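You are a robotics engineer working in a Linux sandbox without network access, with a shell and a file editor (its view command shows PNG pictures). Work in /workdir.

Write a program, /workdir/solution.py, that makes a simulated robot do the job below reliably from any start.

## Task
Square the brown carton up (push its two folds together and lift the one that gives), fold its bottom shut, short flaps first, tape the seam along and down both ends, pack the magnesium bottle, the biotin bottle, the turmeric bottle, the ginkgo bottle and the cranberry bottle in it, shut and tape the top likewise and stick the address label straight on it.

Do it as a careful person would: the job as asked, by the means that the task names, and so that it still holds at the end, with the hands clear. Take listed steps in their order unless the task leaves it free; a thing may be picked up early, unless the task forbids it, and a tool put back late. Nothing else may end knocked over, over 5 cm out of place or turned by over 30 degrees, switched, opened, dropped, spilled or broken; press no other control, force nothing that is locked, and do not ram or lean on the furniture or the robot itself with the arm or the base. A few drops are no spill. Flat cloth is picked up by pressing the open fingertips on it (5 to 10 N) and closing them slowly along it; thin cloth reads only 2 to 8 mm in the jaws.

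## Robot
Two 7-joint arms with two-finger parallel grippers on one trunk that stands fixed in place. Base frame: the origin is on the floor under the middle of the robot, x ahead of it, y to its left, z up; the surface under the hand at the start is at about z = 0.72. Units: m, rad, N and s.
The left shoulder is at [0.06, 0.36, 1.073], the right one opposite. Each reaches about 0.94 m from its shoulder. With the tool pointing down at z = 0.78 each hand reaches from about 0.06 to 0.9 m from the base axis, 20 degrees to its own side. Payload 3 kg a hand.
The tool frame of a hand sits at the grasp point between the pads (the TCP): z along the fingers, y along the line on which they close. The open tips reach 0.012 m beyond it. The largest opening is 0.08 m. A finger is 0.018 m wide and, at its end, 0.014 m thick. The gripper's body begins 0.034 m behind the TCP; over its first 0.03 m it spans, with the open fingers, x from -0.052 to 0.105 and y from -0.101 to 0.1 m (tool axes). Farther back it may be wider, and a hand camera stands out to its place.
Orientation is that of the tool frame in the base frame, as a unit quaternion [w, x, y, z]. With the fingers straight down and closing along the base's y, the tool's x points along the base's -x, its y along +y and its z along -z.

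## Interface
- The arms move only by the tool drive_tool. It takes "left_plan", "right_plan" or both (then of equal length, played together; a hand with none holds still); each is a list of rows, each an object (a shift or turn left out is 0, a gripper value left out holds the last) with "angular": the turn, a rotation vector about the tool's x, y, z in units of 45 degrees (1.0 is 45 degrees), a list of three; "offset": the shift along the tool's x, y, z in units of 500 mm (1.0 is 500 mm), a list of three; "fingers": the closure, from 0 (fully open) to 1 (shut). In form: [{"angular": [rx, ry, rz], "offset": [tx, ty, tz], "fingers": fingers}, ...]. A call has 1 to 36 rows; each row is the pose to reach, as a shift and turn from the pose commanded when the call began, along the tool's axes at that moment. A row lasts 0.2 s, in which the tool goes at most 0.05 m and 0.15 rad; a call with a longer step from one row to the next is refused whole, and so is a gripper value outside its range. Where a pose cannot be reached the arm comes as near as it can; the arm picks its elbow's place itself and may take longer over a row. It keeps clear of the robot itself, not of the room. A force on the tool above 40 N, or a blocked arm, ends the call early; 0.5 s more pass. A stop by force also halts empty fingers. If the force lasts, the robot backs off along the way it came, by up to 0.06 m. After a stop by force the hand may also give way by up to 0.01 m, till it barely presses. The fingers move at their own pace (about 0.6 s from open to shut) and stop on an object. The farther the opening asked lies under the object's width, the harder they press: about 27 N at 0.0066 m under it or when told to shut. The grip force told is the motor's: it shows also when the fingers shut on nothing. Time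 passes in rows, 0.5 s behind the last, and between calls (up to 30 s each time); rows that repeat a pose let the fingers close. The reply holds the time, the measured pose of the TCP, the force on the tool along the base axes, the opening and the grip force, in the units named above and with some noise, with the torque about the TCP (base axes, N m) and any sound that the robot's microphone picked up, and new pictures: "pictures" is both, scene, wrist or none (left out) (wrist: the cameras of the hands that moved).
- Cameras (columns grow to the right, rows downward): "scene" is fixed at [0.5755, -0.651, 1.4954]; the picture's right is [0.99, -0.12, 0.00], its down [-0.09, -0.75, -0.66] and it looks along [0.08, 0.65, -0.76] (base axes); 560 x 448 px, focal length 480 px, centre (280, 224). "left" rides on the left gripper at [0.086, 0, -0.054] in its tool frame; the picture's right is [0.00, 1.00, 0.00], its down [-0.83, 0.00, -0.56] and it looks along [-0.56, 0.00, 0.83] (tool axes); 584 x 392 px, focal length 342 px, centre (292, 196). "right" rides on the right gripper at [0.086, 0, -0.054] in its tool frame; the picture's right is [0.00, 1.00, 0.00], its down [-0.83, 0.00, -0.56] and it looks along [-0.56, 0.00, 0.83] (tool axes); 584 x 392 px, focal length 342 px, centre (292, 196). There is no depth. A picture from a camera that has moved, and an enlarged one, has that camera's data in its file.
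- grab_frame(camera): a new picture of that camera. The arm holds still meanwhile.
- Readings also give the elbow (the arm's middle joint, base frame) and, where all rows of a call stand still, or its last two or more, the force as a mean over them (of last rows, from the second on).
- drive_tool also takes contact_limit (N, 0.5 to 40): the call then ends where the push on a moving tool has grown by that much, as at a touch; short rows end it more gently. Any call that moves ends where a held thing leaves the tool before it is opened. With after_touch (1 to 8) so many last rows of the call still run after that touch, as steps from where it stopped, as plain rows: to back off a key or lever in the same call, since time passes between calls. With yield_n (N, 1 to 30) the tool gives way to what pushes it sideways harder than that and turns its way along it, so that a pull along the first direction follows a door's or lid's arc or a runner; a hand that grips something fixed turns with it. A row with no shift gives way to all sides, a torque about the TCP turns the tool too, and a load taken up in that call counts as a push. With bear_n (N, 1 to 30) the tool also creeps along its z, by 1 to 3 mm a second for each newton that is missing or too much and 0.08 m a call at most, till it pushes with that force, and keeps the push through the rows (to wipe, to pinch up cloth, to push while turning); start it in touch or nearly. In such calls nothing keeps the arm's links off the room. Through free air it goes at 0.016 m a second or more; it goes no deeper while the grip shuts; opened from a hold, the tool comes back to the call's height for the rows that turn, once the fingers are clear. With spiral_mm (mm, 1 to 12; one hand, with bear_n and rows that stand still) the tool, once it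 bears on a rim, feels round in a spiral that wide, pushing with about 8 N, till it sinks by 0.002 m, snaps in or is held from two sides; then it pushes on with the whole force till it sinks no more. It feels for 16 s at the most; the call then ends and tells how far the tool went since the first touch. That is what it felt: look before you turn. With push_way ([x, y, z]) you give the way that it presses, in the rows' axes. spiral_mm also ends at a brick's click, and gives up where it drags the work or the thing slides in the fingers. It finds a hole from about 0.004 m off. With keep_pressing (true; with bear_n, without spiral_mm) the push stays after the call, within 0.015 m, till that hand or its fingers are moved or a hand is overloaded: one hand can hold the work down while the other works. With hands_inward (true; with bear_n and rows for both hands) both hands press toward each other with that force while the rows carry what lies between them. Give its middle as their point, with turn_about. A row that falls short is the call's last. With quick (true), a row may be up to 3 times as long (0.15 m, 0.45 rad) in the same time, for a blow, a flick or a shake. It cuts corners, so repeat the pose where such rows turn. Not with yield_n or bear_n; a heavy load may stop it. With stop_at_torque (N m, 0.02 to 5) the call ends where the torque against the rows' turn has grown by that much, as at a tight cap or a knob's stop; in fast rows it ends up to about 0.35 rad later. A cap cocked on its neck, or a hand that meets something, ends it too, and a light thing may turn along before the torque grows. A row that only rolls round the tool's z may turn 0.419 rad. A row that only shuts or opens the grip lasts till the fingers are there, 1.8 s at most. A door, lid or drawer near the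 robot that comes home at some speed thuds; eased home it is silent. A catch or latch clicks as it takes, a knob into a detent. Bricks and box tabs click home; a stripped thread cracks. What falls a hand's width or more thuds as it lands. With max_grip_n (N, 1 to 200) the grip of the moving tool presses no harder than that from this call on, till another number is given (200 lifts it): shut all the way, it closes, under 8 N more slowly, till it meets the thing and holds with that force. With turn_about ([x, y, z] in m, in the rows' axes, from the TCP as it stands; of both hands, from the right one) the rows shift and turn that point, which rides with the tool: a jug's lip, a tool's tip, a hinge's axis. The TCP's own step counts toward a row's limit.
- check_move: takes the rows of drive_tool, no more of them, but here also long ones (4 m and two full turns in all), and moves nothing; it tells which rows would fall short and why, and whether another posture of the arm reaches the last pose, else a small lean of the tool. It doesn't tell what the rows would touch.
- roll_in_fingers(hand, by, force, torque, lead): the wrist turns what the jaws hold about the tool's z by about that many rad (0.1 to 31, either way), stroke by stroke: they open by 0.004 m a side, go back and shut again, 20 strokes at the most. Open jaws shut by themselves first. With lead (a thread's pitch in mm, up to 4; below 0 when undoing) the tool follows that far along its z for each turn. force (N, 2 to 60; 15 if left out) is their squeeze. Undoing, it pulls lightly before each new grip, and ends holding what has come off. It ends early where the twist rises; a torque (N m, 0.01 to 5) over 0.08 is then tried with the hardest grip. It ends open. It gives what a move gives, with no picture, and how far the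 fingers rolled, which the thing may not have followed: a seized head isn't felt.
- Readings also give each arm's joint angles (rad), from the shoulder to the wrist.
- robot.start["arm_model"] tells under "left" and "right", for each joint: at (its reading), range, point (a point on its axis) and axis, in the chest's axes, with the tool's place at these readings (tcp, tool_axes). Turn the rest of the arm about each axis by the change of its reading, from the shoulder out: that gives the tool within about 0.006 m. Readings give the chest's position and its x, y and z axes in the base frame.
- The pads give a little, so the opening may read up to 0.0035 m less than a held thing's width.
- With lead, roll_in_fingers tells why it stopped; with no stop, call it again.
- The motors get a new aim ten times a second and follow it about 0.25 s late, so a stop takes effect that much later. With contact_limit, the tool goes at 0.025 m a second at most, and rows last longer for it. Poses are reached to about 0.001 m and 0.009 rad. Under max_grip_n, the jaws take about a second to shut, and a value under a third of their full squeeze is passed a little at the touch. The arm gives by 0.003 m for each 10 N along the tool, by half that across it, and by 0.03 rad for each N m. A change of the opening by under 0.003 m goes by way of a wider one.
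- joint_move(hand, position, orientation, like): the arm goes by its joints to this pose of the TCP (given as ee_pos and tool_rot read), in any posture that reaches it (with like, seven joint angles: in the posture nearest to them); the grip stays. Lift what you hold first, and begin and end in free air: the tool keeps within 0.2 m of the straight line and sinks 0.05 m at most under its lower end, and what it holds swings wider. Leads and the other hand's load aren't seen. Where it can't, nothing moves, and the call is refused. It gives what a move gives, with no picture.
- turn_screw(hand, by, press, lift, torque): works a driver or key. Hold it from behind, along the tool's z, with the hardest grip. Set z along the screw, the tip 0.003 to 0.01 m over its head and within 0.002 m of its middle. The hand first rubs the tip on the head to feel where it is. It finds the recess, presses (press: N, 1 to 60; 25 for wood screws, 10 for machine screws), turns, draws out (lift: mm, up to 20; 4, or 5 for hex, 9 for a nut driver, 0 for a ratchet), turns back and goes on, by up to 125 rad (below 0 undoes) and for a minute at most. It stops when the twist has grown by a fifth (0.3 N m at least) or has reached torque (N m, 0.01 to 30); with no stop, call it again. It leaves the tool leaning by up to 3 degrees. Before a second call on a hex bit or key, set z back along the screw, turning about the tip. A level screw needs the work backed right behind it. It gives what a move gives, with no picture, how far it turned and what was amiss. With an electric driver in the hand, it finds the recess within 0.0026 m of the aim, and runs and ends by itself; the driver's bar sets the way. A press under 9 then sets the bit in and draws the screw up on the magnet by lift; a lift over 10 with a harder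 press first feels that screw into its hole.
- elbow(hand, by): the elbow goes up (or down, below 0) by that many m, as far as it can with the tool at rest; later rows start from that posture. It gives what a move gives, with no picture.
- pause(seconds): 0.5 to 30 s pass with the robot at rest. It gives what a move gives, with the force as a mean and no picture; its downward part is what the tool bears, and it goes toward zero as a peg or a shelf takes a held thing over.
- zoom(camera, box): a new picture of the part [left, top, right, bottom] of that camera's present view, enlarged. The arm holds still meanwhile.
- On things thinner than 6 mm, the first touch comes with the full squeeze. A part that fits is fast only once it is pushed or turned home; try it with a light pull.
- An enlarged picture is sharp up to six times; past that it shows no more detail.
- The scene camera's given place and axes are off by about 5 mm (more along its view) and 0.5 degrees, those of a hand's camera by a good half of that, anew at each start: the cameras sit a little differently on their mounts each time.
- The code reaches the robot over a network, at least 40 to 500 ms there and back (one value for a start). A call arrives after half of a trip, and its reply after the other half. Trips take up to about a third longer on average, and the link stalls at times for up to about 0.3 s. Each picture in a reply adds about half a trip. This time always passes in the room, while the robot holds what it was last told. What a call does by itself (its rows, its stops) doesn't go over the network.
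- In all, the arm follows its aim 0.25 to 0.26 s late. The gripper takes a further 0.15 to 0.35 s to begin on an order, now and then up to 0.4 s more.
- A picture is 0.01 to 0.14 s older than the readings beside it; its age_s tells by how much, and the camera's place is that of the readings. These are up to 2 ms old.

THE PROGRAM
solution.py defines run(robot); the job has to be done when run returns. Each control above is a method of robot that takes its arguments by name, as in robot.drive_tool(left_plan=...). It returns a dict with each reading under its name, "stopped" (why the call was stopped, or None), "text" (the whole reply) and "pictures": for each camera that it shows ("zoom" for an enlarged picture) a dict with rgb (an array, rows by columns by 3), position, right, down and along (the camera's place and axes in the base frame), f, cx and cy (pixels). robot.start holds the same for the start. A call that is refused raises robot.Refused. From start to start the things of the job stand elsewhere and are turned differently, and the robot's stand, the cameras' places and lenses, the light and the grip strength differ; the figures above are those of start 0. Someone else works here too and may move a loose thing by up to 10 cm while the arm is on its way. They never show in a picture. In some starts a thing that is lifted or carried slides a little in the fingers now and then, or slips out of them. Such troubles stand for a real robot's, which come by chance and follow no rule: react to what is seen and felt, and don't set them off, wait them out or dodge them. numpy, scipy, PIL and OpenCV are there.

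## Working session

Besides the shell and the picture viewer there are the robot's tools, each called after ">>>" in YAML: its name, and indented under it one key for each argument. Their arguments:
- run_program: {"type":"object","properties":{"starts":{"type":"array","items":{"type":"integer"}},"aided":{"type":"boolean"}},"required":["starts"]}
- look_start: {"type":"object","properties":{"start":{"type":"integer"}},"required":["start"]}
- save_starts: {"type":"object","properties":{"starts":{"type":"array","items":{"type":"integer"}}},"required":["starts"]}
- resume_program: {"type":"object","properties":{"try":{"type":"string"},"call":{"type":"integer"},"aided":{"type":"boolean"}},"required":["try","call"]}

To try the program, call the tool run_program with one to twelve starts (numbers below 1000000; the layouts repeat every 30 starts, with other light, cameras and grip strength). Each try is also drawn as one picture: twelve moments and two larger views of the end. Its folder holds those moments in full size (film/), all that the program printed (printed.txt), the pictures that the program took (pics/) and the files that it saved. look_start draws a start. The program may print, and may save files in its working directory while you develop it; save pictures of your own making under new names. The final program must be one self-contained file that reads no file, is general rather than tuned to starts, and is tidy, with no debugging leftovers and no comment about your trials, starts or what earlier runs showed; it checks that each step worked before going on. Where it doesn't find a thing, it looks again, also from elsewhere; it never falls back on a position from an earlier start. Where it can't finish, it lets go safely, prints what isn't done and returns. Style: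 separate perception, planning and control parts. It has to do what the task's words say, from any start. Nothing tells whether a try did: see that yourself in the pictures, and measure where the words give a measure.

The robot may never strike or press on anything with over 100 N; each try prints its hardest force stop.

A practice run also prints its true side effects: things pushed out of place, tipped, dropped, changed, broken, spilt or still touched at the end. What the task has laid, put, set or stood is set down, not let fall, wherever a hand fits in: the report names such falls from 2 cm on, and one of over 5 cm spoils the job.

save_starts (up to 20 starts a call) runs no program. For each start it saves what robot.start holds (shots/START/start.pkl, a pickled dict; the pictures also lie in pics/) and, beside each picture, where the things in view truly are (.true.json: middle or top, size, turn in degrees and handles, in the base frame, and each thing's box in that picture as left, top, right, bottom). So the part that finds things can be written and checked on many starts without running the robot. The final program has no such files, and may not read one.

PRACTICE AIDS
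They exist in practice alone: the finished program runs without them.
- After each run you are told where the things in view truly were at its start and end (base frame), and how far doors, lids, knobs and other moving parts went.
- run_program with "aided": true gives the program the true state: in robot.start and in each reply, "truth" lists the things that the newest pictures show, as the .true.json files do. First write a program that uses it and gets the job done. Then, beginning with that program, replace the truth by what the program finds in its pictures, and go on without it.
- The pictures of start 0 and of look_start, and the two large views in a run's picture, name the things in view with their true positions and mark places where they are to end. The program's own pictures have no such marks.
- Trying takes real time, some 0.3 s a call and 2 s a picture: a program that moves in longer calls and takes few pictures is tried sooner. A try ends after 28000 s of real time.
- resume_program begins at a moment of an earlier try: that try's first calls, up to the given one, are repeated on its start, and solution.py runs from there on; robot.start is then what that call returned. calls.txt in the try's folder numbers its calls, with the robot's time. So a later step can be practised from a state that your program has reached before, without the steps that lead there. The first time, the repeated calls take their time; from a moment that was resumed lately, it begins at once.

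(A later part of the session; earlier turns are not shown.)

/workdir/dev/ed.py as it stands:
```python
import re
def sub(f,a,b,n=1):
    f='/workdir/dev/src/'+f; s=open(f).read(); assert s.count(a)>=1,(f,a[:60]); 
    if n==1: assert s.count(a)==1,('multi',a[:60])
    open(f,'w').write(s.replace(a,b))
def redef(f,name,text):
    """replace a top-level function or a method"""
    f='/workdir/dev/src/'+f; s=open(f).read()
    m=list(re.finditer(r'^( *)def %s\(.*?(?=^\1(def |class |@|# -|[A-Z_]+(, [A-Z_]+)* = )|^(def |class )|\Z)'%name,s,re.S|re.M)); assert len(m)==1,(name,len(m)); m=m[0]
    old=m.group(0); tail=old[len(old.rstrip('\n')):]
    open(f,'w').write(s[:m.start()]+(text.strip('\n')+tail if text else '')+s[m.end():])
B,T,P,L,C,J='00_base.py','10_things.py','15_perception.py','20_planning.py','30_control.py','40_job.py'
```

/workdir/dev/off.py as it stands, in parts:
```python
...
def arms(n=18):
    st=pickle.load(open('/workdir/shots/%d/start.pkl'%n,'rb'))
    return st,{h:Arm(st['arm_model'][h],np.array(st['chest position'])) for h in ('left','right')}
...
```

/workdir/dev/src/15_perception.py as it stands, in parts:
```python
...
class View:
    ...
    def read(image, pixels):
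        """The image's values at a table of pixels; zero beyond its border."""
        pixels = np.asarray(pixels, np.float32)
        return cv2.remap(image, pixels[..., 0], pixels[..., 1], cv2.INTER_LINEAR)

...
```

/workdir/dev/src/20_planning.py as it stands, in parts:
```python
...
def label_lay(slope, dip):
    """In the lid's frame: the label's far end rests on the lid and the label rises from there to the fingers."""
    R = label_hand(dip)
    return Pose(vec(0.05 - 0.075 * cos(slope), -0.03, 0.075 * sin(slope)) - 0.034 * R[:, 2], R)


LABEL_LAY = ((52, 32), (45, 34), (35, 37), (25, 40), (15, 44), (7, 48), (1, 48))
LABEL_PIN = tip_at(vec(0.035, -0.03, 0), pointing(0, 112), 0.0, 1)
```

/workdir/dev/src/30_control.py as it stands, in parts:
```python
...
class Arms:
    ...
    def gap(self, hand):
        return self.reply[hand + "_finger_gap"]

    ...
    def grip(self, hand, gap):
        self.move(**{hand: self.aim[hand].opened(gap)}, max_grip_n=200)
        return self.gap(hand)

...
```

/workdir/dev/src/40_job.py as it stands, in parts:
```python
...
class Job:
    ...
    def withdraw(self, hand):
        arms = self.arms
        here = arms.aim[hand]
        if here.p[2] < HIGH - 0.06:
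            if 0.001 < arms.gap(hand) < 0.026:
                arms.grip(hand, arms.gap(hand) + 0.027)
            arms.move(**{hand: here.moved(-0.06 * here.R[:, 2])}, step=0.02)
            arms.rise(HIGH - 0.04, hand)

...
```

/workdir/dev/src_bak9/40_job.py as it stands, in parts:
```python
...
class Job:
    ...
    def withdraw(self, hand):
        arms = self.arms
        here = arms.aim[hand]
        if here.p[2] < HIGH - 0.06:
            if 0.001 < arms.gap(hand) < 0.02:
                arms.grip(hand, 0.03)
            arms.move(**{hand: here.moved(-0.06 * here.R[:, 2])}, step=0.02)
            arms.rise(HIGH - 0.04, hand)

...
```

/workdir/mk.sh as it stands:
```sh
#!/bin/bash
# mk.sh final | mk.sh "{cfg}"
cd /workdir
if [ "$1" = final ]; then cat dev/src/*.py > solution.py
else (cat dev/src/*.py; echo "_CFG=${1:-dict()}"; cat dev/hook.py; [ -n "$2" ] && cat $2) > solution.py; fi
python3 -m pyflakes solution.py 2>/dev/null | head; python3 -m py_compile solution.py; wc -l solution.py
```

>>> resume_program:
  try: "083_start121"
  call: 184
  aided: true

```text
start 121: the program ran to its end; ended at 836 s after 260 calls; force stops 0; side effects: none; picture: runs/090_start121/film.png
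truly, at the start (base frame, m): brown carton middle [0.7, -0.036, 0.722], turned -96.0 degrees; magnesium bottle middle [0.602, 0.129, 0.764], turned -65.0 degrees; brown carton inside top [0.651, -0.031, 0.798], turned -96.0 degrees; biotin bottle middle [0.653, 0.239, 0.758], turned -87.0 degrees; turmeric bottle middle [0.703, 0.132, 0.763], turned -60.0 degrees; ginkgo bottle middle [0.759, 0.24, 0.761], turned -113.0 degrees; cranberry bottle middle [0.821, 0.166, 0.762], turned -101.0 degrees; address label middle [0.936, 0.211, 0.795], turned -115.0 degrees; brown carton back bottom flap middle [0.591, -0.176, 0.731], turned to 0.0 degrees (shut 90.0, open 0.0); brown carton right bottom flap middle [0.592, -0.206, 0.724], turned to -0.0 degrees (shut 90.0, open 0.0); brown carton back wall middle [0.685, -0.185, 0.731], turned to 178.0 degrees (shut 90.0, open 0.0); brown carton right wall middle [0.682, -0.216, 0.724], turned to 2.0 degrees (shut 90.0, open 0.0); brown carton front bottom flap middle [0.607, -0.026, 0.722], turned to 0.0 degrees (shut 90.0, open 0.0); brown carton left bottom flap middle [0.614, 0.003, 0.728], turned to 0.0 degrees (shut 90.0, open 0.0); display hook middle [0.721, 0.363, 0.755], turned -90.0 degrees; stand post middle [0.815, 0.375, 0.809], turned -90.0 degrees
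truly, at the end (base frame, m): brown carton middle [0.642, -0.041, 0.851], turned -179.0 degrees; magnesium bottle middle [0.602, 0.129, 0.764], turned -65.0 degrees; brown carton inside top [0.643, -0.118, 0.901], turned -179.0 degrees; biotin bottle middle [0.653, 0.239, 0.758], turned -87.0 degrees; turmeric bottle middle [0.703, 0.132, 0.763], turned -60.0 degrees; ginkgo bottle middle [0.759, 0.24, 0.761], turned -113.0 degrees; cranberry bottle middle [0.821, 0.166, 0.762], turned -101.0 degrees; address label middle [0.936, 0.211, 0.795], turned -115.0 degrees; brown carton right bottom flap middle [0.573, -0.121, 0.903], turned to 89.9 degrees (shut 90.0, open 0.0); brown carton front bottom flap middle [0.643, -0.08, 0.907], turned to 90.2 degrees (shut 90.0, open 0.0); brown carton back bottom flap middle [0.64, -0.157, 0.907], turned to 90.0 degrees (shut 90.0, open 0.0); brown carton right wall middle [0.534, -0.12, 0.851], turned to 88.2 degrees (shut 90.0, open 0.0); brown carton back wall middle [0.64, -0.195, 0.851], turned to 91.8 degrees (shut 90.0, open 0.0); brown carton right top flap middle [0.534, -0.12, 0.762], turned to -0.0 degrees (shut 90.0, open 0.0); brown carton left wall middle [0.748, -0.116, 0.851], turned to 88.2 degrees (shut 90.0, open 0.0); brown carton front top flap middle [0.642, -0.042, 0.758], turned to 1.7 degrees (shut 90.0, open 0.0)
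truly, parts that move: brown carton back bottom flap turns from 90 (shut) to 0 (open) degrees: 0 at the start, 0 to 90.3 on the way, 90 at the end; brown carton right bottom flap turns from 90 (shut) to 0 (open) degrees: -0 at the start, -0 to 90 on the way, 89.9 at the end; brown carton back wall turns from 90 (shut) to 0 (open) degrees: 178 at the start, 91.7 to 178 on the way, 91.8 at the end; brown carton right wall turns from 90 (shut) to 0 (open) degrees: 2 at the start, 2 to 88.3 on the way, 88.2 at the end; brown carton front bottom flap turns from 90 (shut) to 0 (open) degrees: 0 at the start, 0 to 90.3 on the way, 90.2 at the end; brown carton left bottom flap turns from 90 (shut) to 0 (open) degrees: 0 at the start, 0 to 90 on the way, 89.9 at the end; brown carton left wall turns from 90 (shut) to 0 (open) degrees: 87.6 at the start, 87.6 to 88.2 on the way, 88.2 at the end; brown carton right top flap turns from 90 (shut) to 0 (open) degrees: -0 at the start, -0 to -0 on the way, -0 at the end
Trying again: stopped in row 2 (right hand): the held thing left the tool; the commanded pose is now the measured one
```

```bash
cd /workdir; R=$(ls -d runs/*start121 | tail -1); echo $R; tail -n +14 $R/log.txt | cut -c1-200; cut -c1-150 $R/trace.txt | grep "turn_gun\|let_go_of_h" | head -50
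```

```text
runs/090_start121
STEP fetch_gun call 239 t=477 wall 125
  find_gun 244 red tape gun None ([0.736, -0.432, 0.747], 176)
  find_gun 244 red tape gun x=0.737 y=-0.429 yaw=-0 overturned=True err [1. 3.] tilt 176
  see 275 upside down x=0.653 y=-0.122 yaw=1 corner=87 right=51 far=88 left=53 near=88 sup 0.75 err [1. 2. 0.] 1 bbf=52 bw=92 fbf=52 lbf=89 rbf=89 rw=88
STEP fetch_gun call 275 t=548 wall 213
  find_gun 280 red tape gun x=0.725 y=-0.393 yaw=-0 overturned=False err [1. 1.]
  find_gun 284 red tape gun x=0.725 y=-0.392 yaw=-1 overturned=False err [1. 2.]
  see 297 upside down x=0.653 y=-0.121 yaw=1 corner=87 right=51 far=88 left=53 near=88 sup 0.73 err [1. 2. 0.] 1 bbf=52 bw=92 fbf=52 lbf=89 rbf=89 rw=88
STEP fetch_gun call 297 t=586 wall 253
  find_gun 302 red tape gun x=0.729 y=-0.434 yaw=11 overturned=False err [1. 2.]
  see 308 upside down x=0.653 y=-0.122 yaw=1 corner=87 right=51 far=88 left=53 near=88 sup 0.72 err [1. 2. 0.] 1 bbf=52 bw=92 fbf=52 lbf=89 rbf=89 rw=88
STEP seal call 308 t=606 wall 277
  see 315 upside down x=0.654 y=-0.121 yaw=0 corner=88 right=90 far=88 left=89 near=88 sup 0.94 err [2. 5. 0.] 0 bbf=90 bw=92 fbf=90 lbf=90 rbf=90 rw=88
  find_gun 318 red tape gun x=0.729 y=-0.434 yaw=11 overturned=False 
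  seat 326 0.3 [-27.8  17.4   3.2]
  TEXT 328 hang_gun:2023 stopped in row 2 (right hand): the held thing left the tool; the commanded pose is now the measured one
PRINT Trying again: stopped in row 2 (right hand): the held thing left the tool; the commanded pose is now the measured one
  see 338 upside down x=0.641 y=-0.121 yaw=0 corner=88 right=52 far=88 left=53 near=88 sup 0.78 err [-0.  2.  0.] 0 bbf=52 bw=92 fbf=52 lbf=88 rbf=88 rw=88
STEP fetch_gun call 338 t=660 wall 348
  find_gun 343 red tape gun x=0.730 y=-0.436 yaw=9 overturned=False err [1. 2.]
  see 349 upside down x=0.641 y=-0.121 yaw=0 corner=88 right=51 far=88 left=53 near=88 sup 0.75 err [-0.  2.  0.] 0 bbf=52 bw=92 fbf=52 lbf=88 rbf=88 rw=88
STEP seal call 349 t=677 wall 365
  see 356 upside down x=0.641 y=-0.121 yaw=-0 corner=88 right=90 far=88 left=89 near=88 sup 0.99 err [1. 3. 0.] -0 bbf=90 bw=92 fbf=90 lbf=90 rbf=90 rw=88
  find_gun 359 red tape gun x=0.730 y=-0.436 yaw=9 overturned=False 
  seat 367 0.3 [-27.7  17.5   3.7]
  seat 370 1.0 [-26.7  17.    4. ]
  roll 373 7 6 [2. 1. 0.] grip 45
  roll 380 12 10 [-1.  1. -5.] grip 45
  roll 395 26 19 [ 9.  1. -6.] grip 45
  TEXT 423 tear_off:1457 heard: snap
  see 437 upside down x=0.641 y=-0.119 yaw=1 corner=89 right=89 far=88 left=87 near=88 sup 0.95 err [-1. -1.  0.] -0 bbf=90 bw=92 fbf=90 lbf=90 lw=88 rbf=90 rw=88
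  see 444 upside down x=0.641 y=-0.116 yaw=1 corner=88 right=89 far=88 left=85 near=88 sup 0.83 err [0. 1. 0.] -0 bbf=90 bw=92 fbf=90 lbf=90 lw=88 rbf=90 rw=88
STEP tip_over call 444 t=835 wall 636
STOPPED by dev
END t=835 calls 444 wall 636
231 464 drive let_go_of_handle:1959 R [ 0.666 -0.422  0.762] F[-2.  -0.5  2.2] T0.38 g0.0221/46 q[-0.8  0.9  0.7  1.9 -0.5  0.6 -3.1] | stopped in row
232 465 drive let_go_of_handle:1960 R [ 0.666 -0.421  0.762] F[-0.6  0.   0.5] T0.02 g0.0501/0 q[-0.8  0.9  0.7  1.9 -0.5  0.6 -3.1] | 
233 467 drive let_go_of_handle:1962 R [ 0.668 -0.423  0.86 ] F[-0.3  0.1 -0.5] T0.04 g0.0501/0 q[-0.9  0.7  0.8  1.9 -0.3  0.8 -3.1] | 
251 509 drive turn_gun_over:1975 R [ 0.73  -0.411  1.05 ] F[-0.5 -0.2 -4.3] T0.09 g0.0220/10 q[-0.1  0.4 -0.   1.6  0.   1.2 -3.2] | 
252 511 pause turn_gun_over:1976 L [0.489 0.172 1.127] F[ 0.  -0.5 -0.8] T0.04 g0.0796/0 q[ 0.6 -0.4 -0.2  2.4  0.2  0.8 -0.8] R [ 0.729 -0.411  1.05 
253 513 drive turn_gun_over:1978 R [ 0.729 -0.41   1.05 ] F[-0.8 -0.1 -3.4] T0.09 g0.0218/45 q[ 0.   0.4 -0.1  1.6  0.1  1.2 -2.2] | 
254 516 drive turn_gun_over:1978 R [ 0.73  -0.411  1.05 ] F[-0.2 -0.2 -3.9] T0.11 g0.0218/45 q[ 0.2  0.4 -0.3  1.6  0.1  1.2 -1.2] | 
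255 519 drive turn_gun_over:1978 R [ 0.73  -0.411  1.05 ] F[ 0.9 -0.3 -3.9] T0.08 g0.0218/45 q[ 0.3  0.4 -0.4  1.6  0.2  1.2 -0.2] | 
256 521 drive turn_gun_over:1978 R [ 0.73  -0.411  1.049] F[ 0.4 -0.3 -4.7] T0.37 g0.0218/45 q[ 0.3  0.2 -0.3  2.1  0.4  0.2 -0.4] | 
258 524 drive turn_gun_over:1978 R [ 0.74  -0.409  0.992] F[-0.4  0.8 -4.5] T0.40 g0.0218/45 q[ 0.2  0.3 -0.2  2.1  0.5  0.2 -0.5] | 
259 525 drive turn_gun_over:1978 R [ 0.697 -0.41   0.974] F[ 0.2 -0.1  1.3] T0.48 g0.0218/45 q[ 0.1  0.3 -0.   2.2  0.7  0.  -0.7] | 
261 527 drive turn_gun_over:1978 R [ 0.659 -0.411  0.941] F[-1.4 -0.2  4.1] T0.52 g0.0218/45 q[-0.2  0.3  0.3  2.3  0.9 -0.1 -0.9] | 
263 530 drive turn_gun_over:1978 R [ 0.627 -0.411  0.901] F[-0.5 -0.3  0.1] T0.50 g0.0218/45 q[-0.2  0.3  0.3  2.4  0.9 -0.1 -0.9] | 
264 532 drive turn_gun_over:1978 R [ 0.601 -0.411  0.858] F[ 0.2 -0.8 -0.2] T0.40 g0.0218/46 q[ 0.1  0.3 -0.1  2.4  0.7  0.  -0.7] | 
266 535 drive turn_gun_over:1978 R [ 0.584 -0.41   0.81 ] F[-0.6 -0.9  0.1] T0.42 g0.0218/44 q[ 0.3  0.4 -0.3  2.4  0.6  0.2 -0.6] | 
267 536 drive turn_gun_over:1978 R [ 0.575 -0.409  0.766] F[-1.5  0.7 -0.4] T0.30 g0.0218/45 q[ 0.3  0.5 -0.3  2.3  0.5  0.4 -0.5] | 
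268 538 drive let_go_of_handle:1959 R [ 0.577 -0.409  0.746] F[ 1.  -0.7 -0.5] T0.45 g0.0218/45 q[ 0.3  0.6 -0.3  2.3  0.5  0.3 -0.5] | 
269 539 drive let_go_of_handle:1960 R [ 0.576 -0.409  0.745] F[-0.5 -0.6 -0.5] T0.03 g0.0498/0 q[ 0.3  0.6 -0.3  2.3  0.5  0.4 -0.5] | 
270 540 drive let_go_of_handle:1962 R [ 0.576 -0.409  0.845] F[ 0.1  0.5 -0.5] T0.04 g0.0498/0 q[ 0.4  0.3 -0.5  2.3  0.3  0.5 -0.3] | 
290 576 drive let_go_of_handle:1959 R [ 0.669 -0.465  0.752] F[-0.5 -0.8 -3. ] T0.36 g0.0221/45 q[ 0.2  0.8 -0.4  1.9  0.5  0.6 -0.7] | stopped in row
291 578 drive let_go_of_handle:1960 R [ 0.668 -0.465  0.752] F[-0.4 -0.5 -0.2] T0.03 g0.0498/0 q[ 0.2  0.8 -0.4  1.9  0.5  0.6 -0.7] | 
292 579 drive let_go_of_handle:1962 R [ 0.668 -0.466  0.85 ] F[ 0.6  0.5 -0.8] T0.04 g0.0498/0 q[ 0.3  0.6 -0.4  2.   0.4  0.7 -0.6] | 
```

```bash
cd /workdir; cat > /tmp/e.py <<'E'
exec(open('/workdir/dev/ed.py').read())
sub(J,'''            if 0.001 < arms.gap(hand) < 0.02:
                arms.grip(hand, 0.03)
''','''            if 0.001 < arms.gap(hand) < 0.026:
                arms.grip(hand, arms.gap(hand) + 0.027)
''')
sub(L,'''R[:, 2], R)



LABEL_LAY''','''R[:, 2], R)


LABEL_LAY''')
E
python3 /tmp/e.py; cp -r dev/src dev/src_bak10; ./mk.sh final; python3 dev/lint.py; awk 'length>132{print FILENAME":"FNR": "length}' dev/src/*.py; cat dev/src/10_things.py
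```

```text
2401 solution.py
long lines 6 max 143
dev/src/10_things.py:96: 137
dev/src/15_perception.py:362: 135
dev/src/15_perception.py:364: 137
dev/src/20_planning.py:527: 138
dev/src/20_planning.py:532: 135
dev/src/30_control.py:119: 134
dev/src/40_job.py:128: 134
dev/src/40_job.py:295: 134
dev/src/40_job.py:448: 134
dev/src/40_job.py:550: 136
dev/src/40_job.py:705: 143
dev/src/40_job.py:742: 140
# =========================================================================== the things of the job
# A shape is a list of convex solids, each given by its corners; a state is a dict of named numbers.

TABLE = 0.72
LENGTH, WIDTH, WALL, FLAP, CARD = 0.21, 0.15, 0.111, 0.0757, 0.0034
SIDE_WALL, END_WALL = (WIDTH + CARD) / 2, (LENGTH + CARD) / 2
SHORT_DROP, SLOT = 0.004, 0.0035
FLAPS = ("right", "far", "left", "near")
LYING, UPSIDE_DOWN, ON_END, UPRIGHT = "lying", "upside down", "on end", "upright"


def new_carton(stance, x, y, yaw, corner=90.0, **flaps):
    """The state of the carton. Its flaps are those of the end being worked on: 0 is open, 90 shut."""
    return {"stance": stance, "x": x, "y": y, "yaw": yaw, "corner": corner, **dict.fromkeys(FLAPS, 0.0), **flaps}


def place_of(thing, z=TABLE):
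    return level(thing["x"], thing["y"], z, thing.get("yaw", 0.0))


def distance(thing, other):
    return np.hypot(thing["x"] - other["x"], thing["y"] - other["y"])


def carton_frame(carton):
    """The middle of the walls: x along the long ones, z toward the flaps being worked on."""
    corner = carton["corner"]
    if carton["stance"] == LYING:
        local = Pose(vec(0, -WIDTH / 2 * cos(corner), CARD + WIDTH / 2 * sin(corner)), axes(-X, -Y))
    elif carton["stance"] == ON_END:
        local = Pose((LENGTH / 2 + CARD) * Z, axes(-X, Z) @ turn(Z, 90 - corner))
    else:
        local = Pose((WALL / 2 + (FLAP if carton["stance"] == UPSIDE_DOWN else CARD / 2)) * Z, np.eye(3))
    return place_of(carton) @ local


def rim_frame(carton):
    """The middle of the hinges of the long flaps."""
    return carton_frame(carton) @ Pose(WALL / 2 * Z, np.eye(3))


def lid_frame(carton):
    """The middle of the outer face of the shut flaps."""
    return rim_frame(carton).moved(CARD / 2 * Z)


def carton_shape(carton):
    across = WIDTH * vec(cos(carton["corner"]), sin(carton["corner"]), 0)
    start = -(LENGTH * X + across) / 2
    other_end = 0.0 if carton["stance"] in (LYING, UPSIDE_DOWN) else 90.0
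    panels = []
    for name, edge in zip(FLAPS, (LENGTH * X, across, -LENGTH * X, -across)):
        along = unit(edge)
        out = vec(along[1], -along[0], 0)
        panels.append(box(start - WALL / 2 * Z, edge, CARD * out, WALL * Z))
        for up, angle in ((Z, carton[name]), (-Z, other_end)):
            hinge = start + SLOT * along + CARD / 2 * out + (WALL / 2 - SHORT_DROP * (name in ("far", "near"))) * up
            face = CARD * (out * cos(angle) + up * sin(angle))
            panels.append(box(hinge - face / 2, edge - 2 * SLOT * along, face, FLAP * (up * cos(angle) - out * sin(angle))))
        start = start + edge
    return list(carton_frame(carton).point(panels))


def standing_at(x, y, floor=TABLE):
    """The state of an upright bottle."""
    return {"stance": UPRIGHT, "x": x, "y": y, "yaw": 0.0, "floor": floor}


class Bottle(NamedTuple):
    name: str
    width: float
    height: float
    cap_width: float
    cap_colour: str
    band_colour: str

    def frame(self, state):
        """The middle of the bottle's foot, z toward the cap. The place of a lying one is its middle, x toward the cap."""
        if state["stance"] == LYING:
            return place_of(state, state["floor"] + self.width / 2) @ Pose(-self.height / 2 * X, turn(Y, 90))
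        return place_of(state, state["floor"])

    def shape(self, state):
        cap = drum(0, 0, self.cap_width / 2, self.height - 0.016, self.height)
        body = drum(0, 0, self.width / 2 - 0.0006, 0.002, self.height - 0.027)
        shoulder = drum(0, 0, 0.4 * self.width, 0.0, self.height - 0.021)
        return [self.frame(state).point(solid) for solid in (cap, np.vstack([body, shoulder]))]

    def coat(self):
        """Points of its surface with their normals, in its frame: on the band, beside the band and on the cap."""
        def side(width, heights):
            around = drum(0, 0, 1, 0, 0, 16)[:16]
            return np.vstack([np.hstack([around * width / 2 + z * Z, around]) for z in heights])

        top = np.hstack([drum(0, 0, 0.35 * self.cap_width, self.height, self.height, 6), np.tile(Z, (12, 1))])
        return (side(self.width, self.height * vec(0.24, 0.35, 0.47, 0.58)), side(self.width, self.height * vec(0.05, 0.14, 0.67, 0.72)),
                np.vstack([side(self.cap_width, self.height - vec(0.004, 0.011)), top]))


BOTTLES = (Bottle("magnesium", 0.048, 0.088, 0.040, "pale", "blue"),
           Bottle("biotin", 0.042, 0.076, 0.034, "pale", "pink"),
           Bottle("turmeric", 0.048, 0.086, 0.040, "black", "orange"),
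           Bottle("ginkgo", 0.045, 0.082, 0.0375, "green", "green"),
           Bottle("cranberry", 0.045, 0.084, 0.0375, "red", "red"))

# The tape gun lies on its side plate, x from the handle toward the roller; after a fall that plate may be on top.
GUN_HANDLE = block((-0.153, -0.024), (-0.027, -0.007), (0.014, 0.044))
GUN_ROLL, GUN_ROLL_RADIUS, GUN_HUB_RADIUS, GUN_HUB_TOP = vec(0.035, 0.010), 0.055, 0.037, 0.056
GUN_THICKNESS, GUN_PLATE = 0.058, block((-0.045, 0.06), (-0.045, 0.012), (0, 0.003))
GUN_GRIP = Pose(vec(-0.03, -0.017, 0.032), DOWN)


def gun_frame(gun):
    return place_of(gun, TABLE + GUN_THICKNESS) @ Pose(np.zeros(3), turn(X, 180)) if gun["overturned"] else place_of(gun)


def gun_shape(gun):
    """The red parts of the tape gun that its side plate does not cover."""
    handle, hub = GUN_HANDLE, drum(*GUN_ROLL, GUN_HUB_RADIUS, GUN_HUB_TOP - 0.002, GUN_HUB_TOP)
    if gun["overturned"]:
        handle = np.minimum(handle, (GUN_PLATE[:, 0].min(), 1, 1))
        hub = np.maximum(drum(*GUN_ROLL, GUN_HUB_RADIUS, 0.004, 0.006), (-1, GUN_PLATE[:, 1].max(), 0))
    return [gun_frame(gun).point(part) for part in (handle, hub)]
LABEL_LENGTH, LABEL_WIDTH, LABEL_ON_FEEDER = 0.114, 0.076, TABLE + 0.075
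FEEDER_YAWS = np.arange(-60, 61, 4)


def label_shape(label):
    sheet = block((-LABEL_LENGTH / 2, LABEL_LENGTH / 2), (-LABEL_WIDTH / 2, LABEL_WIDTH / 2), (0,))
    return [place_of(label, label["z"]).point(sheet)]


def feeder_shape(label):
    return [place_of(label).point(block((-0.04, 0.09), (-0.055, 0.055), (0, LABEL_ON_FEEDER - TABLE)))]


def hand_shape(pose):
    """The fingers and the body of a gripper."""
    parts = [block((-0.032, 0.032), (-0.102, 0.102), (-0.11, -0.036))]
    for side in (1, -1):
        pad = side * (pose.gap / 2 + vec(-0.002, 0.018))
        root = side * (pose.gap / 2 + vec(0.0, 0.05))
        parts.append(np.vstack([block((-0.011, 0.011), pad, (0.014,)), block((-0.016, 0.016), root, (-0.036,))]))
    return [pose.point(part) for part in parts]
```

```bash
cd /workdir; cat dev/src/15_perception.py
```

```text
# ====================================================================================== perception

CELL = 0.004
MAP_X, MAP_Y = np.arange(0.40, 1.08, CELL), np.arange(-0.70, 0.44, CELL)
MAP = np.dstack([*np.meshgrid(MAP_X, MAP_Y, indexing="ij"), np.zeros((len(MAP_X), len(MAP_Y)))])


def ramp(value, zero, one):
    return np.clip((value - zero) / (one - zero), 0, 1)


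# How well a pixel fits a colour, from log(red/green), log(green/blue) and log brightness against the table.
COLOURS = {
    "card": lambda a, b, v: ramp(a + b, .15, .33) * ramp(a + b, 1.35, 1.05) * ramp(b - .5 * a, -.02, .06) * ramp(a, 0, .06),
    "orange": lambda a, b, v: ramp(a + b, .2, .7) * ramp(b - .5 * a, -.02, .06) * ramp(a, 0, .06),
    "red": lambda a, b, v: ramp(a - 1.3 * np.abs(b), .1, .35),
    "green": lambda a, b, v: ramp(-a, .05, .18) * ramp(b, 0, .12),
    "blue": lambda a, b, v: ramp(-a - b, .12, .3) * ramp(-b, .06, .15),
    "pink": lambda a, b, v: ramp(a, .06, .18) * ramp(-b, .01, .08) * ramp(a, .8, .55),
    "grey": lambda a, b, v: ramp(np.hypot(a, b), .18, .1),
    "pale": lambda a, b, v: ramp(np.hypot(a, b), .18, .1) * ramp(v, -1.2, .3),
    "white": lambda a, b, v: ramp(np.hypot(a, b), .3, .18) * ramp(v, -.1, .3),
    "black": lambda a, b, v: ramp(np.hypot(a, b), .22, .12) * ramp(v, -.5, -.9),
}


class Camera:
    """What has been learnt about a hand camera: the table's grey in it, and how it sits on its mount."""
    MOUNT = {"tx": .003, "ty": .003, "tz": .003, "rx": .3, "ry": .3, "rz": .3}

    def __init__(self, hand):
        self.hand = hand
        self.grey = None
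        self.mount = {hand + name: 0.0 for name in self.MOUNT}

    def offset(self, trial):
        values = [trial.get(name, value) for name, value in self.mount.items()]
        return Pose(vec(*values[:3]), Rotation.from_rotvec(values[3:], degrees=True).as_matrix())


class View:
    """A picture with its camera's place; what the grippers hide is left out."""

    def __init__(self, picture, camera, hands):
        self.camera = camera
        self.told = Pose(np.array(picture["position"]), np.column_stack([picture[k] for k in ("right", "down", "along")]))
        self.focal, self.centre = picture["f"], vec(picture["cx"], picture["cy"]) - 0.5
        self.rgb = picture["rgb"].astype(np.float32)
        self.size = self.rgb.shape[:2]
        self.log = np.log(cv2.GaussianBlur(self.rgb, (0, 0), 0.8) + 4)
        self.maps = {}
        parts = [part for hand, pose in hands.items() for part in hand_shape(pose)[hand == camera.hand:]]
        self.clear = 1.0 - self.silhouette(parts)
        if camera.grey is None:
            camera.grey = self._table_grey()

    def _table_grey(self):
        pixels = self.log[self.clear > 0][::7]
        pixels = pixels[pixels[:, 1] > np.percentile(pixels[:, 1], 35)]
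        tint = np.zeros(2)
        for reach in (0.25, 0.12, 0.06):
            chroma = -np.diff(pixels, axis=1)
            near = np.linalg.norm(chroma - tint, axis=1) < reach
            tint = np.median(chroma[near], axis=0)
        return np.median(pixels[near, 1]) + vec(tint[0], 0, -tint[1])

    def colour(self, name):
        if name not in self.maps:
            r, g, b = np.moveaxis(self.log - self.camera.grey, 2, 0)
            self.maps[name] = COLOURS[name](r - g, g - b, (r + g + b) / 3).astype(np.float32)
        return self.maps[name]

    def project(self, points, trial=None):
        local = (self.told @ self.camera.offset(trial or {})).local(points)
        return self.centre + self.focal * local[..., :2] / np.maximum(local[..., 2:], 0.005)

    def silhouette(self, shape, shrink=1):
        mask = np.zeros((self.size[0] // shrink, self.size[1] // shrink), np.uint8)
        pixels = ((self.project(np.vstack(shape)) + 0.5) / shrink - 0.5) * 16
        for corners in np.split(pixels.astype(np.int32), np.cumsum([len(solid) for solid in shape])[:-1]):
            cv2.fillConvexPoly(mask, cv2.convexHull(corners), 1, cv2.LINE_8, 4)
        return mask.astype(np.float32)

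    @staticmethod
    def read(image, pixels):
        """The image's values at a table of pixels; zero beyond its border."""
        pixels = np.asarray(pixels, np.float32)
        return cv2.remap(image, pixels[..., 0], pixels[..., 1], cv2.INTER_LINEAR)

    def outline(self, shape, spacing=4):
        """Points on the shape's silhouette, as weights of its corners, and the outward normals there."""
        corners = self.project(np.vstack(shape))
        weights, normals, first = [], [], 0
        for solid in shape:
            hull = first + cv2.convexHull(corners[first:first + len(solid)].astype(np.float32), returnPoints=False)[:, 0]
            first += len(solid)
            for i, j in zip(hull, np.roll(hull, -1)):
                edge = corners[j] - corners[i]
                count = min(int(np.linalg.norm(edge) / spacing + 0.7), 200)
                for t in (np.arange(count) + 0.5) / max(count, 1):
                    weights.append(np.zeros(len(corners)))
                    weights[-1][[i, j]] = 1 - t, t
                    normals.append(unit((edge[1], -edge[0])))
        weights, normals = np.reshape(weights, (-1, len(corners))), np.reshape(normals, (-1, 2))
        if not len(weights):
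            return weights, normals
        probes = (weights @ corners)[:, None] + normals[:, None] * vec(-5, 1.5, 5)[:, None]
        keep = (self.read(self.clear, probes).min(1) > 0.99) & (self.read(self.silhouette(shape), probes)[:, 1:].max(1) < 0.6)
        return weights[keep], normals[keep]

    def edges(self, pixels, normals, colour, reach):
        """How far along each normal the thing's edge lies, and whether one was found."""
        def profile(image, offsets):
            return self.read(image, pixels[:, None] + normals[:, None] * offsets[..., None])

        offsets = np.arange(-reach - 3, reach + 4.0)
        values = profile(self.colour(colour), offsets)[..., None] if colour else 2.5 * profile(self.log, offsets)
        inside = (values[:, :-6] + values[:, 1:-5] + values[:, 2:-4]) / 3
        outside = (values[:, 4:-2] + values[:, 5:-1] + values[:, 6:]) / 3
        contrast = (inside - outside)[..., 0] if colour else np.linalg.norm(inside - outside, axis=2)
        best = np.argmax(contrast * (1 - 0.5 * (offsets[3:-3] / reach) ** 2), axis=1)
        rough = offsets[3:-3][best]
        rgb = profile(self.rgb, rough[:, None] + np.arange(-2.75, 3, 0.5))
        inner, outer = rgb[:, :2].mean(1, keepdims=True), rgb[:, -2:].mean(1, keepdims=True)
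        share = ((rgb - outer) * (inner - outer)).sum(2) / (((inner - outer) ** 2).sum(2) + 1e-6)
        return rough - 3 + 0.5 * np.clip(share, 0, 1).sum(1), contrast[np.arange(len(best)), best] > 0.35


def fit(shape_of, guess, spread, views, colour, reaches=(10, 6, 4, 3, 3)):
    """Adjust the numbers named in spread, which tells how unsure each is, till the outline lies on the edges seen.

    Gives the state and the share of its outline that the pictures bear out.
    """
    names, sigma = list(spread), vec(*spread.values())
    state, support = dict(guess), 0.0
    for reach in reaches:
        shape = shape_of(state)
        trials = [state] + [{**state, name: state[name] + 0.01 * spread[name]} for name in names]
        corners = [np.vstack(shape_of(trial)) for trial in trials]
        normal, pull = np.eye(len(names)), vec(*(guess[name] - state[name] for name in names)) / sigma
        seen = agreed = 0
        for view in views:
            weights, normals = view.outline(shape)
            if not len(weights):
                continue
            pixels = np.array([view.project(weights @ points, trial) for points, trial in zip(corners, trials)])
            misfit, found = view.edges(pixels[0], normals, colour, reach)
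            slope = ((pixels[1:] - pixels[0]) * normals).sum(2) / 0.01
            trust = 0.25 * found / (1 + (misfit / (0.35 * reach)) ** 2) ** 2
            normal += (slope * trust) @ slope.T
            pull += (slope * trust) @ misfit
            seen += len(weights)
            agreed += np.sum(found & (np.abs(misfit) < 2))
        for name, change in zip(names, np.linalg.solve(normal, pull) * sigma):
            state[name] += change
        support = agreed / max(seen, 20)
    return state, support


def climb(shape_of, guess, steps, views, colour):
    """Adjust the numbers named in steps, coarsely, till the silhouette covers most of the colour and little else."""
    gains = [cv2.resize((view.colour(colour) - 0.5) * view.clear, None, fx=0.25, fy=0.25, interpolation=cv2.INTER_AREA)
             for view in views]

    def score(state):
        shape = shape_of(state)
        return (sum(np.sum(view.silhouette(shape, 4) * gain) for view, gain in zip(views, gains))
                - 3 * sum(abs(state[name] - guess[name]) / step for name, step in steps.items()))

    state, best = guess, score(guess)
    for scale in (1, 0.5, 0.25):
        for _ in range(12):
            trials = [{**state, name: state[name] + k * scale * step} for name, step in steps.items() for k in (-2, -1, 1, 2)]
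            scores = [score(trial) for trial in trials]
            if max(scores) <= best:
                break
            state, best = trials[int(np.argmax(scores))], max(scores)
    return state


def ground_map(views, colour, z, nearer=0.0):
    """How well the pictures show this colour at each place of the level plane at height z; 0.25 where unseen.

    With nearer, each place is looked at so much closer to the camera, on the face of what may stand there.
    """
    places = MAP + z * Z
    total, count = 0.0025, 0.01
    for view in views:
        toward = (view.told.p - places) * (X + Y)
        pixels = view.project(places + nearer * toward / (np.linalg.norm(toward, axis=2, keepdims=True) + 1e-6))
        total = total + view.read(view.colour(colour) * view.clear, pixels)
        count = count + view.read(view.clear, pixels)
    return total / count


def patch(xs, ys, step=0.008):
    """Points that fill a rectangle."""
    return np.array([(x, y) for x in np.linspace(*xs, int(np.ptp(xs) / step) + 1)
                     for y in np.linspace(*ys, int(np.ptp(ys) / step) + 1)])


def ring(radius, centre=(0, 0), count=12):
    return drum(*centre, radius, 0, 0, count)[:count, :2]


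def scan(layers, yaws=(0,)):
    """For each place and turn, how well a pattern fits; a layer is a ground map, points of the pattern and a weight."""
    margin = int(0.32 / CELL)
    scores = np.zeros((len(yaws), len(MAP_X), len(MAP_Y)), np.float32)
    for ground, points, weight in layers:
        padded = np.pad(ground.astype(np.float32), margin) * weight / len(points)
        for score, yaw in zip(scores, yaws):
            for i, j in np.rint(points @ turn(Z, yaw)[:2, :2].T / CELL).astype(int) + margin:
                score += padded[i:i + len(MAP_X), j:j + len(MAP_Y)]
    return scores


def best_place(scores, yaws=(0,)):
    k, i, j = np.unravel_index(np.argmax(scores), scores.shape)
    return {"x": MAP_X[i], "y": MAP_Y[j], "yaw": float(yaws[k])}, scores[k, i, j]


def peaks(scores, yaws, count):
    """The best places that lie well apart."""
    places = []
    for _ in range(count):
        places.append(best_place(scores, yaws)[0])
        scores = scores * (np.hypot(MAP_X[:, None] - places[-1]["x"], MAP_Y - places[-1]["y"]) > 0.027)
    return places


PLACE = {"x": 0.02, "y": 0.02, "yaw": 5.0}


def find_flat_carton(views):
    card, yaws = ground_map(views, "card", TABLE + 0.008), np.arange(-60, 61, 4)
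    around = np.vstack([patch((x, x), (-0.25, 0.1), 0.02) for x in (-0.145, 0.145)]
                       + [patch((-0.12, 0.12), (y, y), 0.02) for y in (-0.27, 0.12)])
    place, _ = best_place(scan([(card, patch((-0.12, 0.12), (-0.245, 0.095), 0.024), 1), (card, around, -0.7)], yaws), yaws)
    carton, support = fit(carton_shape, new_carton(LYING, **place, corner=2.0), PLACE, views, "card")
    return carton if support > 0.5 else None


def calibrate(cameras, carton, views):
    """Learn how the cameras sit on their mounts from the flat carton, seen with the hands turned different ways."""
    state, spread = {**carton, "lift": 0.0}, {**PLACE, "lift": 0.003}
    for hand, camera in cameras.items():
        state.update(camera.mount)
        spread.update({hand + name: sigma for name, sigma in Camera.MOUNT.items()})
    state, _ = fit(lambda trial: [panel + trial["lift"] * Z for panel in carton_shape(trial)],
                   state, spread, views, "card", (8, 6, 4, 3, 3, 3))
    for camera in cameras.values():
        camera.mount = {name: state[name] for name in camera.mount}
    return {name: state[name] for name in carton}


def find_gun(views, overturned=False):
    hub, handle = (ground_map(views, "red", TABLE + z) for z in (GUN_HUB_TOP, 0.04))
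    yaws = np.arange(-180, 180, 5)
    disc, around = np.vstack([ring(0.012, GUN_ROLL, 4), ring(0.03, GUN_ROLL)]), ring(0.046, GUN_ROLL)
    bar = patch((-0.15, -0.035), (-0.018, -0.018))
    if overturned:
        bare = disc[:, 1] > GUN_PLATE[:, 1].max()
        disc, around, bar = (points * (1, -1) for points in (disc[bare], np.vstack([around, disc[~bare]]), bar[:-2]))
    place, score = best_place(scan([(hub, disc, 0.5), (hub, around, -0.3), (handle, bar, 0.5)], yaws), yaws)
    gun, support = fit(gun_shape, {**place, "overturned": overturned}, PLACE, views, "red")
    return gun if score > 0.55 and support > (0.3 if overturned else 0.5) else None


def find_fallen_gun(views):
    return find_gun(views) or find_gun(views, overturned=True)


def find_gun_pivot(view, hand):
    """How the held tape gun is pivoted between the pads, from how wide its handle looks right under that hand's camera."""
    rows, middle = np.arange(10, 110, 10), int(view.centre[0])
    lines = cv2.blur(view.rgb, (1, 9))[rows]
    redness = (lines[..., 0] - lines[..., 1]) / (lines.sum(2) + 20)
    inner = np.median(redness[:, middle - 25:middle + 25], axis=1, keepdims=True)
    on_handle = redness > 0.45 * inner
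    widths = np.argmin(on_handle[:, middle:], axis=1) + np.argmin(on_handle[:, middle - 1::-1], axis=1)
    if np.median(inner) < 0.1 or np.median(widths) < 50:
        return None
    rays = np.column_stack([0 * rows, rows - view.centre[1], np.full(len(rows), view.focal)])
    back, _, depth = hand.local(view.told.point(rays * np.ptp(GUN_HANDLE[:, 1]) / np.maximum(widths, 1)[:, None])).T
    return np.degrees(np.median(np.arctan2(GUN_GRIP.p[2] - GUN_HANDLE[:, 2].max() - depth, back)))


def find_label(views, z, yaws, near=None):
    """The label lying at this height: anywhere, or within a hand's length of a place."""
    white, grey = ground_map(views, "white", z), ground_map(views, "grey", z)
    half_x, half_y = LABEL_LENGTH / 2, LABEL_WIDTH / 2

    def border(grow):
        xs, ys = (-half_x - grow, half_x + grow), (-half_y - grow, half_y + grow)
        return np.vstack([patch(xs, (y, y)) for y in ys] + [patch((x, x), ys) for x in xs])

    layers = [(white, border(-0.004), 0.7), (grey, border(-0.02), 0.3), (white, border(0.005), -0.8)]
    allowed = np.hypot(MAP_X[:, None] - near["x"], MAP_Y - near["y"]) < 0.11 if near else 1
    place, score = best_place(scan(layers, yaws) * allowed, yaws)
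    label, support = fit(label_shape, {**place, "z": z}, PLACE, views, "white", (6, 4, 3, 3))
    return label if score > 0.5 and support > 0.5 else None


def clarity(shape, views, shifts):
    """For each shift of the shape, how clear the edges are on which its outline then lies."""
    contrasts = [np.zeros((len(shifts), 5))]
    for view in views:
        weights, normals = view.outline(shape)
        if len(weights):
            pixels = view.project(weights @ np.vstack(shape) + shifts[:, None])
            step = view.read(view.log, pixels + 1.5 * normals) - view.read(view.log, pixels - 1.5 * normals)
            contrasts.append(np.tanh(np.linalg.norm(step, axis=2) / 0.25))
    return np.hstack(contrasts).mean(1)


def likeness(bottle, state, views, shifts):
    """For each shift of this state, how like the bottle the pictures look there, by its colours and its outline."""
    frame, shares = bottle.frame(state), []
    for part, colour, unseen in zip(bottle.coat(), (bottle.band_colour, bottle.band_colour, bottle.cap_colour), (0.6, 0.0, 0.4)):
        points, normals = frame.point(part[:, :3]), part[:, 3:] @ frame.R.T
        total, count = 0.5 * unseen, 0.5
        for view in views:
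            facing = ramp(normals @ unit(view.told.p - points.mean(0)), 0.25, 0.9)
            pixels = view.project(points + shifts[:, None])
            seen = view.read(view.clear, pixels) * facing
            total, count = total + np.sum(view.read(view.colour(colour), pixels) * seen, 1), count + seen.sum(1)
        shares.append(total / count)
    band, beside, cap = shares
    return clarity(bottle.shape(state), views, shifts) * ramp(band - beside, -0.1, 0.6) * ramp(cap, 0.15, 0.6)


def standing_hopes(views, bottle, floor):
    """How well the colours suit the bottle standing at each place."""
    radius = bottle.cap_width / 2
    top = ground_map(views, bottle.cap_colour, floor + bottle.height)
    cap = scan([(top, np.vstack([ring(0.3 * radius, count=4), ring(0.7 * radius)]), 1)])
    alone = ramp(scan([(top, ring(1.5 * radius), 1)]), 2.0, 0.0)
    band = scan([(ground_map(views, bottle.band_colour, floor + z, bottle.width / 2), ring(0.007, count=4), 1 / 3)
                 for z in (0.022, 0.032, 0.042)])
    return cap * alone * band


def lying_hopes(views, bottle, floor, yaws):
    """How well the colours along its upper side suit the bottle lying at each place and turn."""
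    def part(colour, width, low, high):
        points = patch(bottle.height * vec(low - 0.5, high - 0.5), (-0.012, 0.012), 0.008)
        return scan([(ground_map(views, colour, floor + (bottle.width + 0.9 * width) / 2), points, 1)], yaws)

    band, foot, shoulder = (part(bottle.band_colour, bottle.width, *span) for span in ((0.22, 0.6), (0.1, 0.1), (0.7, 0.7)))
    return np.maximum(band - (foot + shoulder) / 2, 0) * part(bottle.cap_colour, bottle.cap_width, 0.85, 0.96)


def find_bottle(views, bottle, floors, near=None):
    """Colours tell where the bottle may stand or lie; a closer comparison tells at which of these places it does.

    For each height on which it may rest, floors gives that part of the map. Places close to near count for more.
    """
    yaws, shifts = np.arange(-180, 180, 10), patch((-0.014, 0.014), (-0.014, 0.014), 0.002) @ np.eye(2, 3)
    trials, found = [near] * bool(near and "stance" in near), []
    for floor, part in floors.items():
        trials += [standing_at(place["x"], place["y"], floor) for place in peaks(part * standing_hopes(views, bottle, floor), (0,), 5)]
        trials += [{**place, "yaw": wrap(place["yaw"] + turned), "stance": LYING, "floor": floor}
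                   for place in peaks(part * lying_hopes(views, bottle, floor, yaws), yaws, 3) for turned in (-15, 0, 15, 165, 180, 195)]
    for trial in trials:
        scores = likeness(bottle, trial, views, shifts)
        dx, dy, _ = shifts[np.argmax(scores)]
        weight = 1.4 if trial is near else ramp(distance(trial, near), 0.9, 0.12) if near else 1.0
        found.append((weight * scores.max(), scores.max(), {**trial, "x": trial["x"] + dx, "y": trial["y"] + dy}))
    _, score, place = max(found, key=lambda entry: entry[0])
    spread = {"x": 0.005, "y": 0.005, **({"yaw": 8.0} if place["stance"] == LYING else {})}
    place, support = fit(bottle.shape, place, spread, views, None, (4, 3))
    return place if score > 0.3 and support > 0.4 else None


def area_inside(views, carton, known):
    """The most that a view shows of bottles' colours through the carton's opening, leaving out the known shapes in it."""
    step, areas = 0.002, []
    xs, ys = np.meshgrid(np.arange(-0.1, 0.1, step), np.arange(-0.07, 0.07, step))
    opening = rim_frame(carton).point(np.dstack([xs, ys, 0 * xs]))
    for view in views:
        unknown = view.clear * (1 - cv2.dilate(view.silhouette(known), np.ones((13, 13))) if known else 1)
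        foreign = np.max([view.colour(name) for name in ("grey", "blue", "pink", "green", "red")], axis=0) - view.colour("card")
        shown = view.read(foreign * unknown, view.project(opening)) > 0.5
        areas.append(cv2.morphologyEx(shown.astype(np.uint8), cv2.MORPH_OPEN, np.ones((5, 5))).sum() * step ** 2)
    return max(areas)


def find_table_edge(views):
    """The x of the table's front edge, from pictures taken above the table."""
    pale = ground_map(views, "pale", TABLE)[:, np.abs(MAP_Y) < 0.4]
    rise = pale[3:] + pale[2:-1] - pale[1:-2] - pale[:-3]
    return MAP_X[1 + np.argmax(np.clip(rise, -0.3, 0.3).mean(1))] + CELL / 2


def bare_table(views):
    """For each place of the map, how much of the table around it is seen to be bare."""
    return scan([(ground_map(views, "grey", TABLE), np.vstack([ring(0.02), ring(0.05)]), 1)])[0]


def with_other_flaps(carton):
    """The standing carton with its flaps in the other ways in which they come to rest."""
    ways = ((88, 25, 25), (88, 50, 50), (88, 90, 90), (88, -80, 40), (88, -80, -80), (0, -80, -80), (0, 0, 0))
    return [{**carton, "far": short, "near": short, "left": left, "right": right}
            for short, left, right in ways if carton["stance"] in (UPSIDE_DOWN, UPRIGHT)]


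def track_carton(views, guesses):
    """The carton's state, sought from each of the guesses in turn, and how well the pictures bear it out."""
    def covered(state):
        return sum(np.sum(view.silhouette(carton_shape(state)) * (view.colour("card") - 0.5) * view.clear) for view in views)

    best, best_support = None, 0.0
    for guess in guesses + with_other_flaps(guesses[-1]):
        steps, spread = {"x": 0.016, "y": 0.016, "yaw": 6.0}, {**PLACE, "corner": 4.0}
        if guess["stance"] == LYING:
            steps["corner"] = 8.0
        elif guess["stance"] != ON_END:
            steps.update(dict.fromkeys(FLAPS, 16.0))
            spread.update(dict.fromkeys(FLAPS, 6.0))
        state, support = fit(carton_shape, climb(carton_shape, guess, steps, views, "card"), spread, views, "card")
        if support > best_support + 0.03 and (best_support < 0.6 or covered(state) > 0.96 * covered(best)):
            best, best_support = state, support
        if best_support > 0.74:
            break
    if best and max(best["left"], best["right"]) > 35:
        best.update({name: 88.0 for name in ("far", "near") if best[name] > 45})
    return best, best_support


def taped_share(views, points, facing, aside):
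    """The share of these points of a face that look unlike the card to both sides, in the best view."""
    shares = [0.0]
    for view in views:
        pixels = view.project(np.array([points, points + aside, points - aside]))
        seen = view.read(view.clear, pixels).min(0) > 0.99
        if unit(view.told.p - points.mean(0)) @ facing > 0.2 and seen.mean() > 0.2:
            colours = view.read(view.log, pixels)[:, seen]
            change = colours[0] - colours[1:]
            unlike, redder = np.linalg.norm(change, axis=2).min(0) > 0.15, (change[..., 0] - change[..., 1]).min(0) > 0.05
            shares.append(np.mean(unlike | redder))
    return max(shares)


def bare_parts_of_seam(views, carton):
    """Which of the seam and its two ends show no tape."""
    rim = rim_frame(carton)
    parts = {"along the seam": (np.insert(patch((-0.1, 0.1), (-0.01, 0.01), 0.01), 2, CARD / 2, axis=1), Z)}
    for name, end in (("down the far end", 1), ("down the near end", -1)):
        wall = np.insert(patch((-0.01, 0.01), (-0.034, -0.01), 0.005), 0, end * (END_WALL + CARD / 2), axis=1)
        parts[name] = (wall, end * X)
    return [name for name, (points, facing) in parts.items()
            if taped_share(views, rim.point(points), rim.R @ facing, 0.05 * rim.R[:, 1]) < 0.8]
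```

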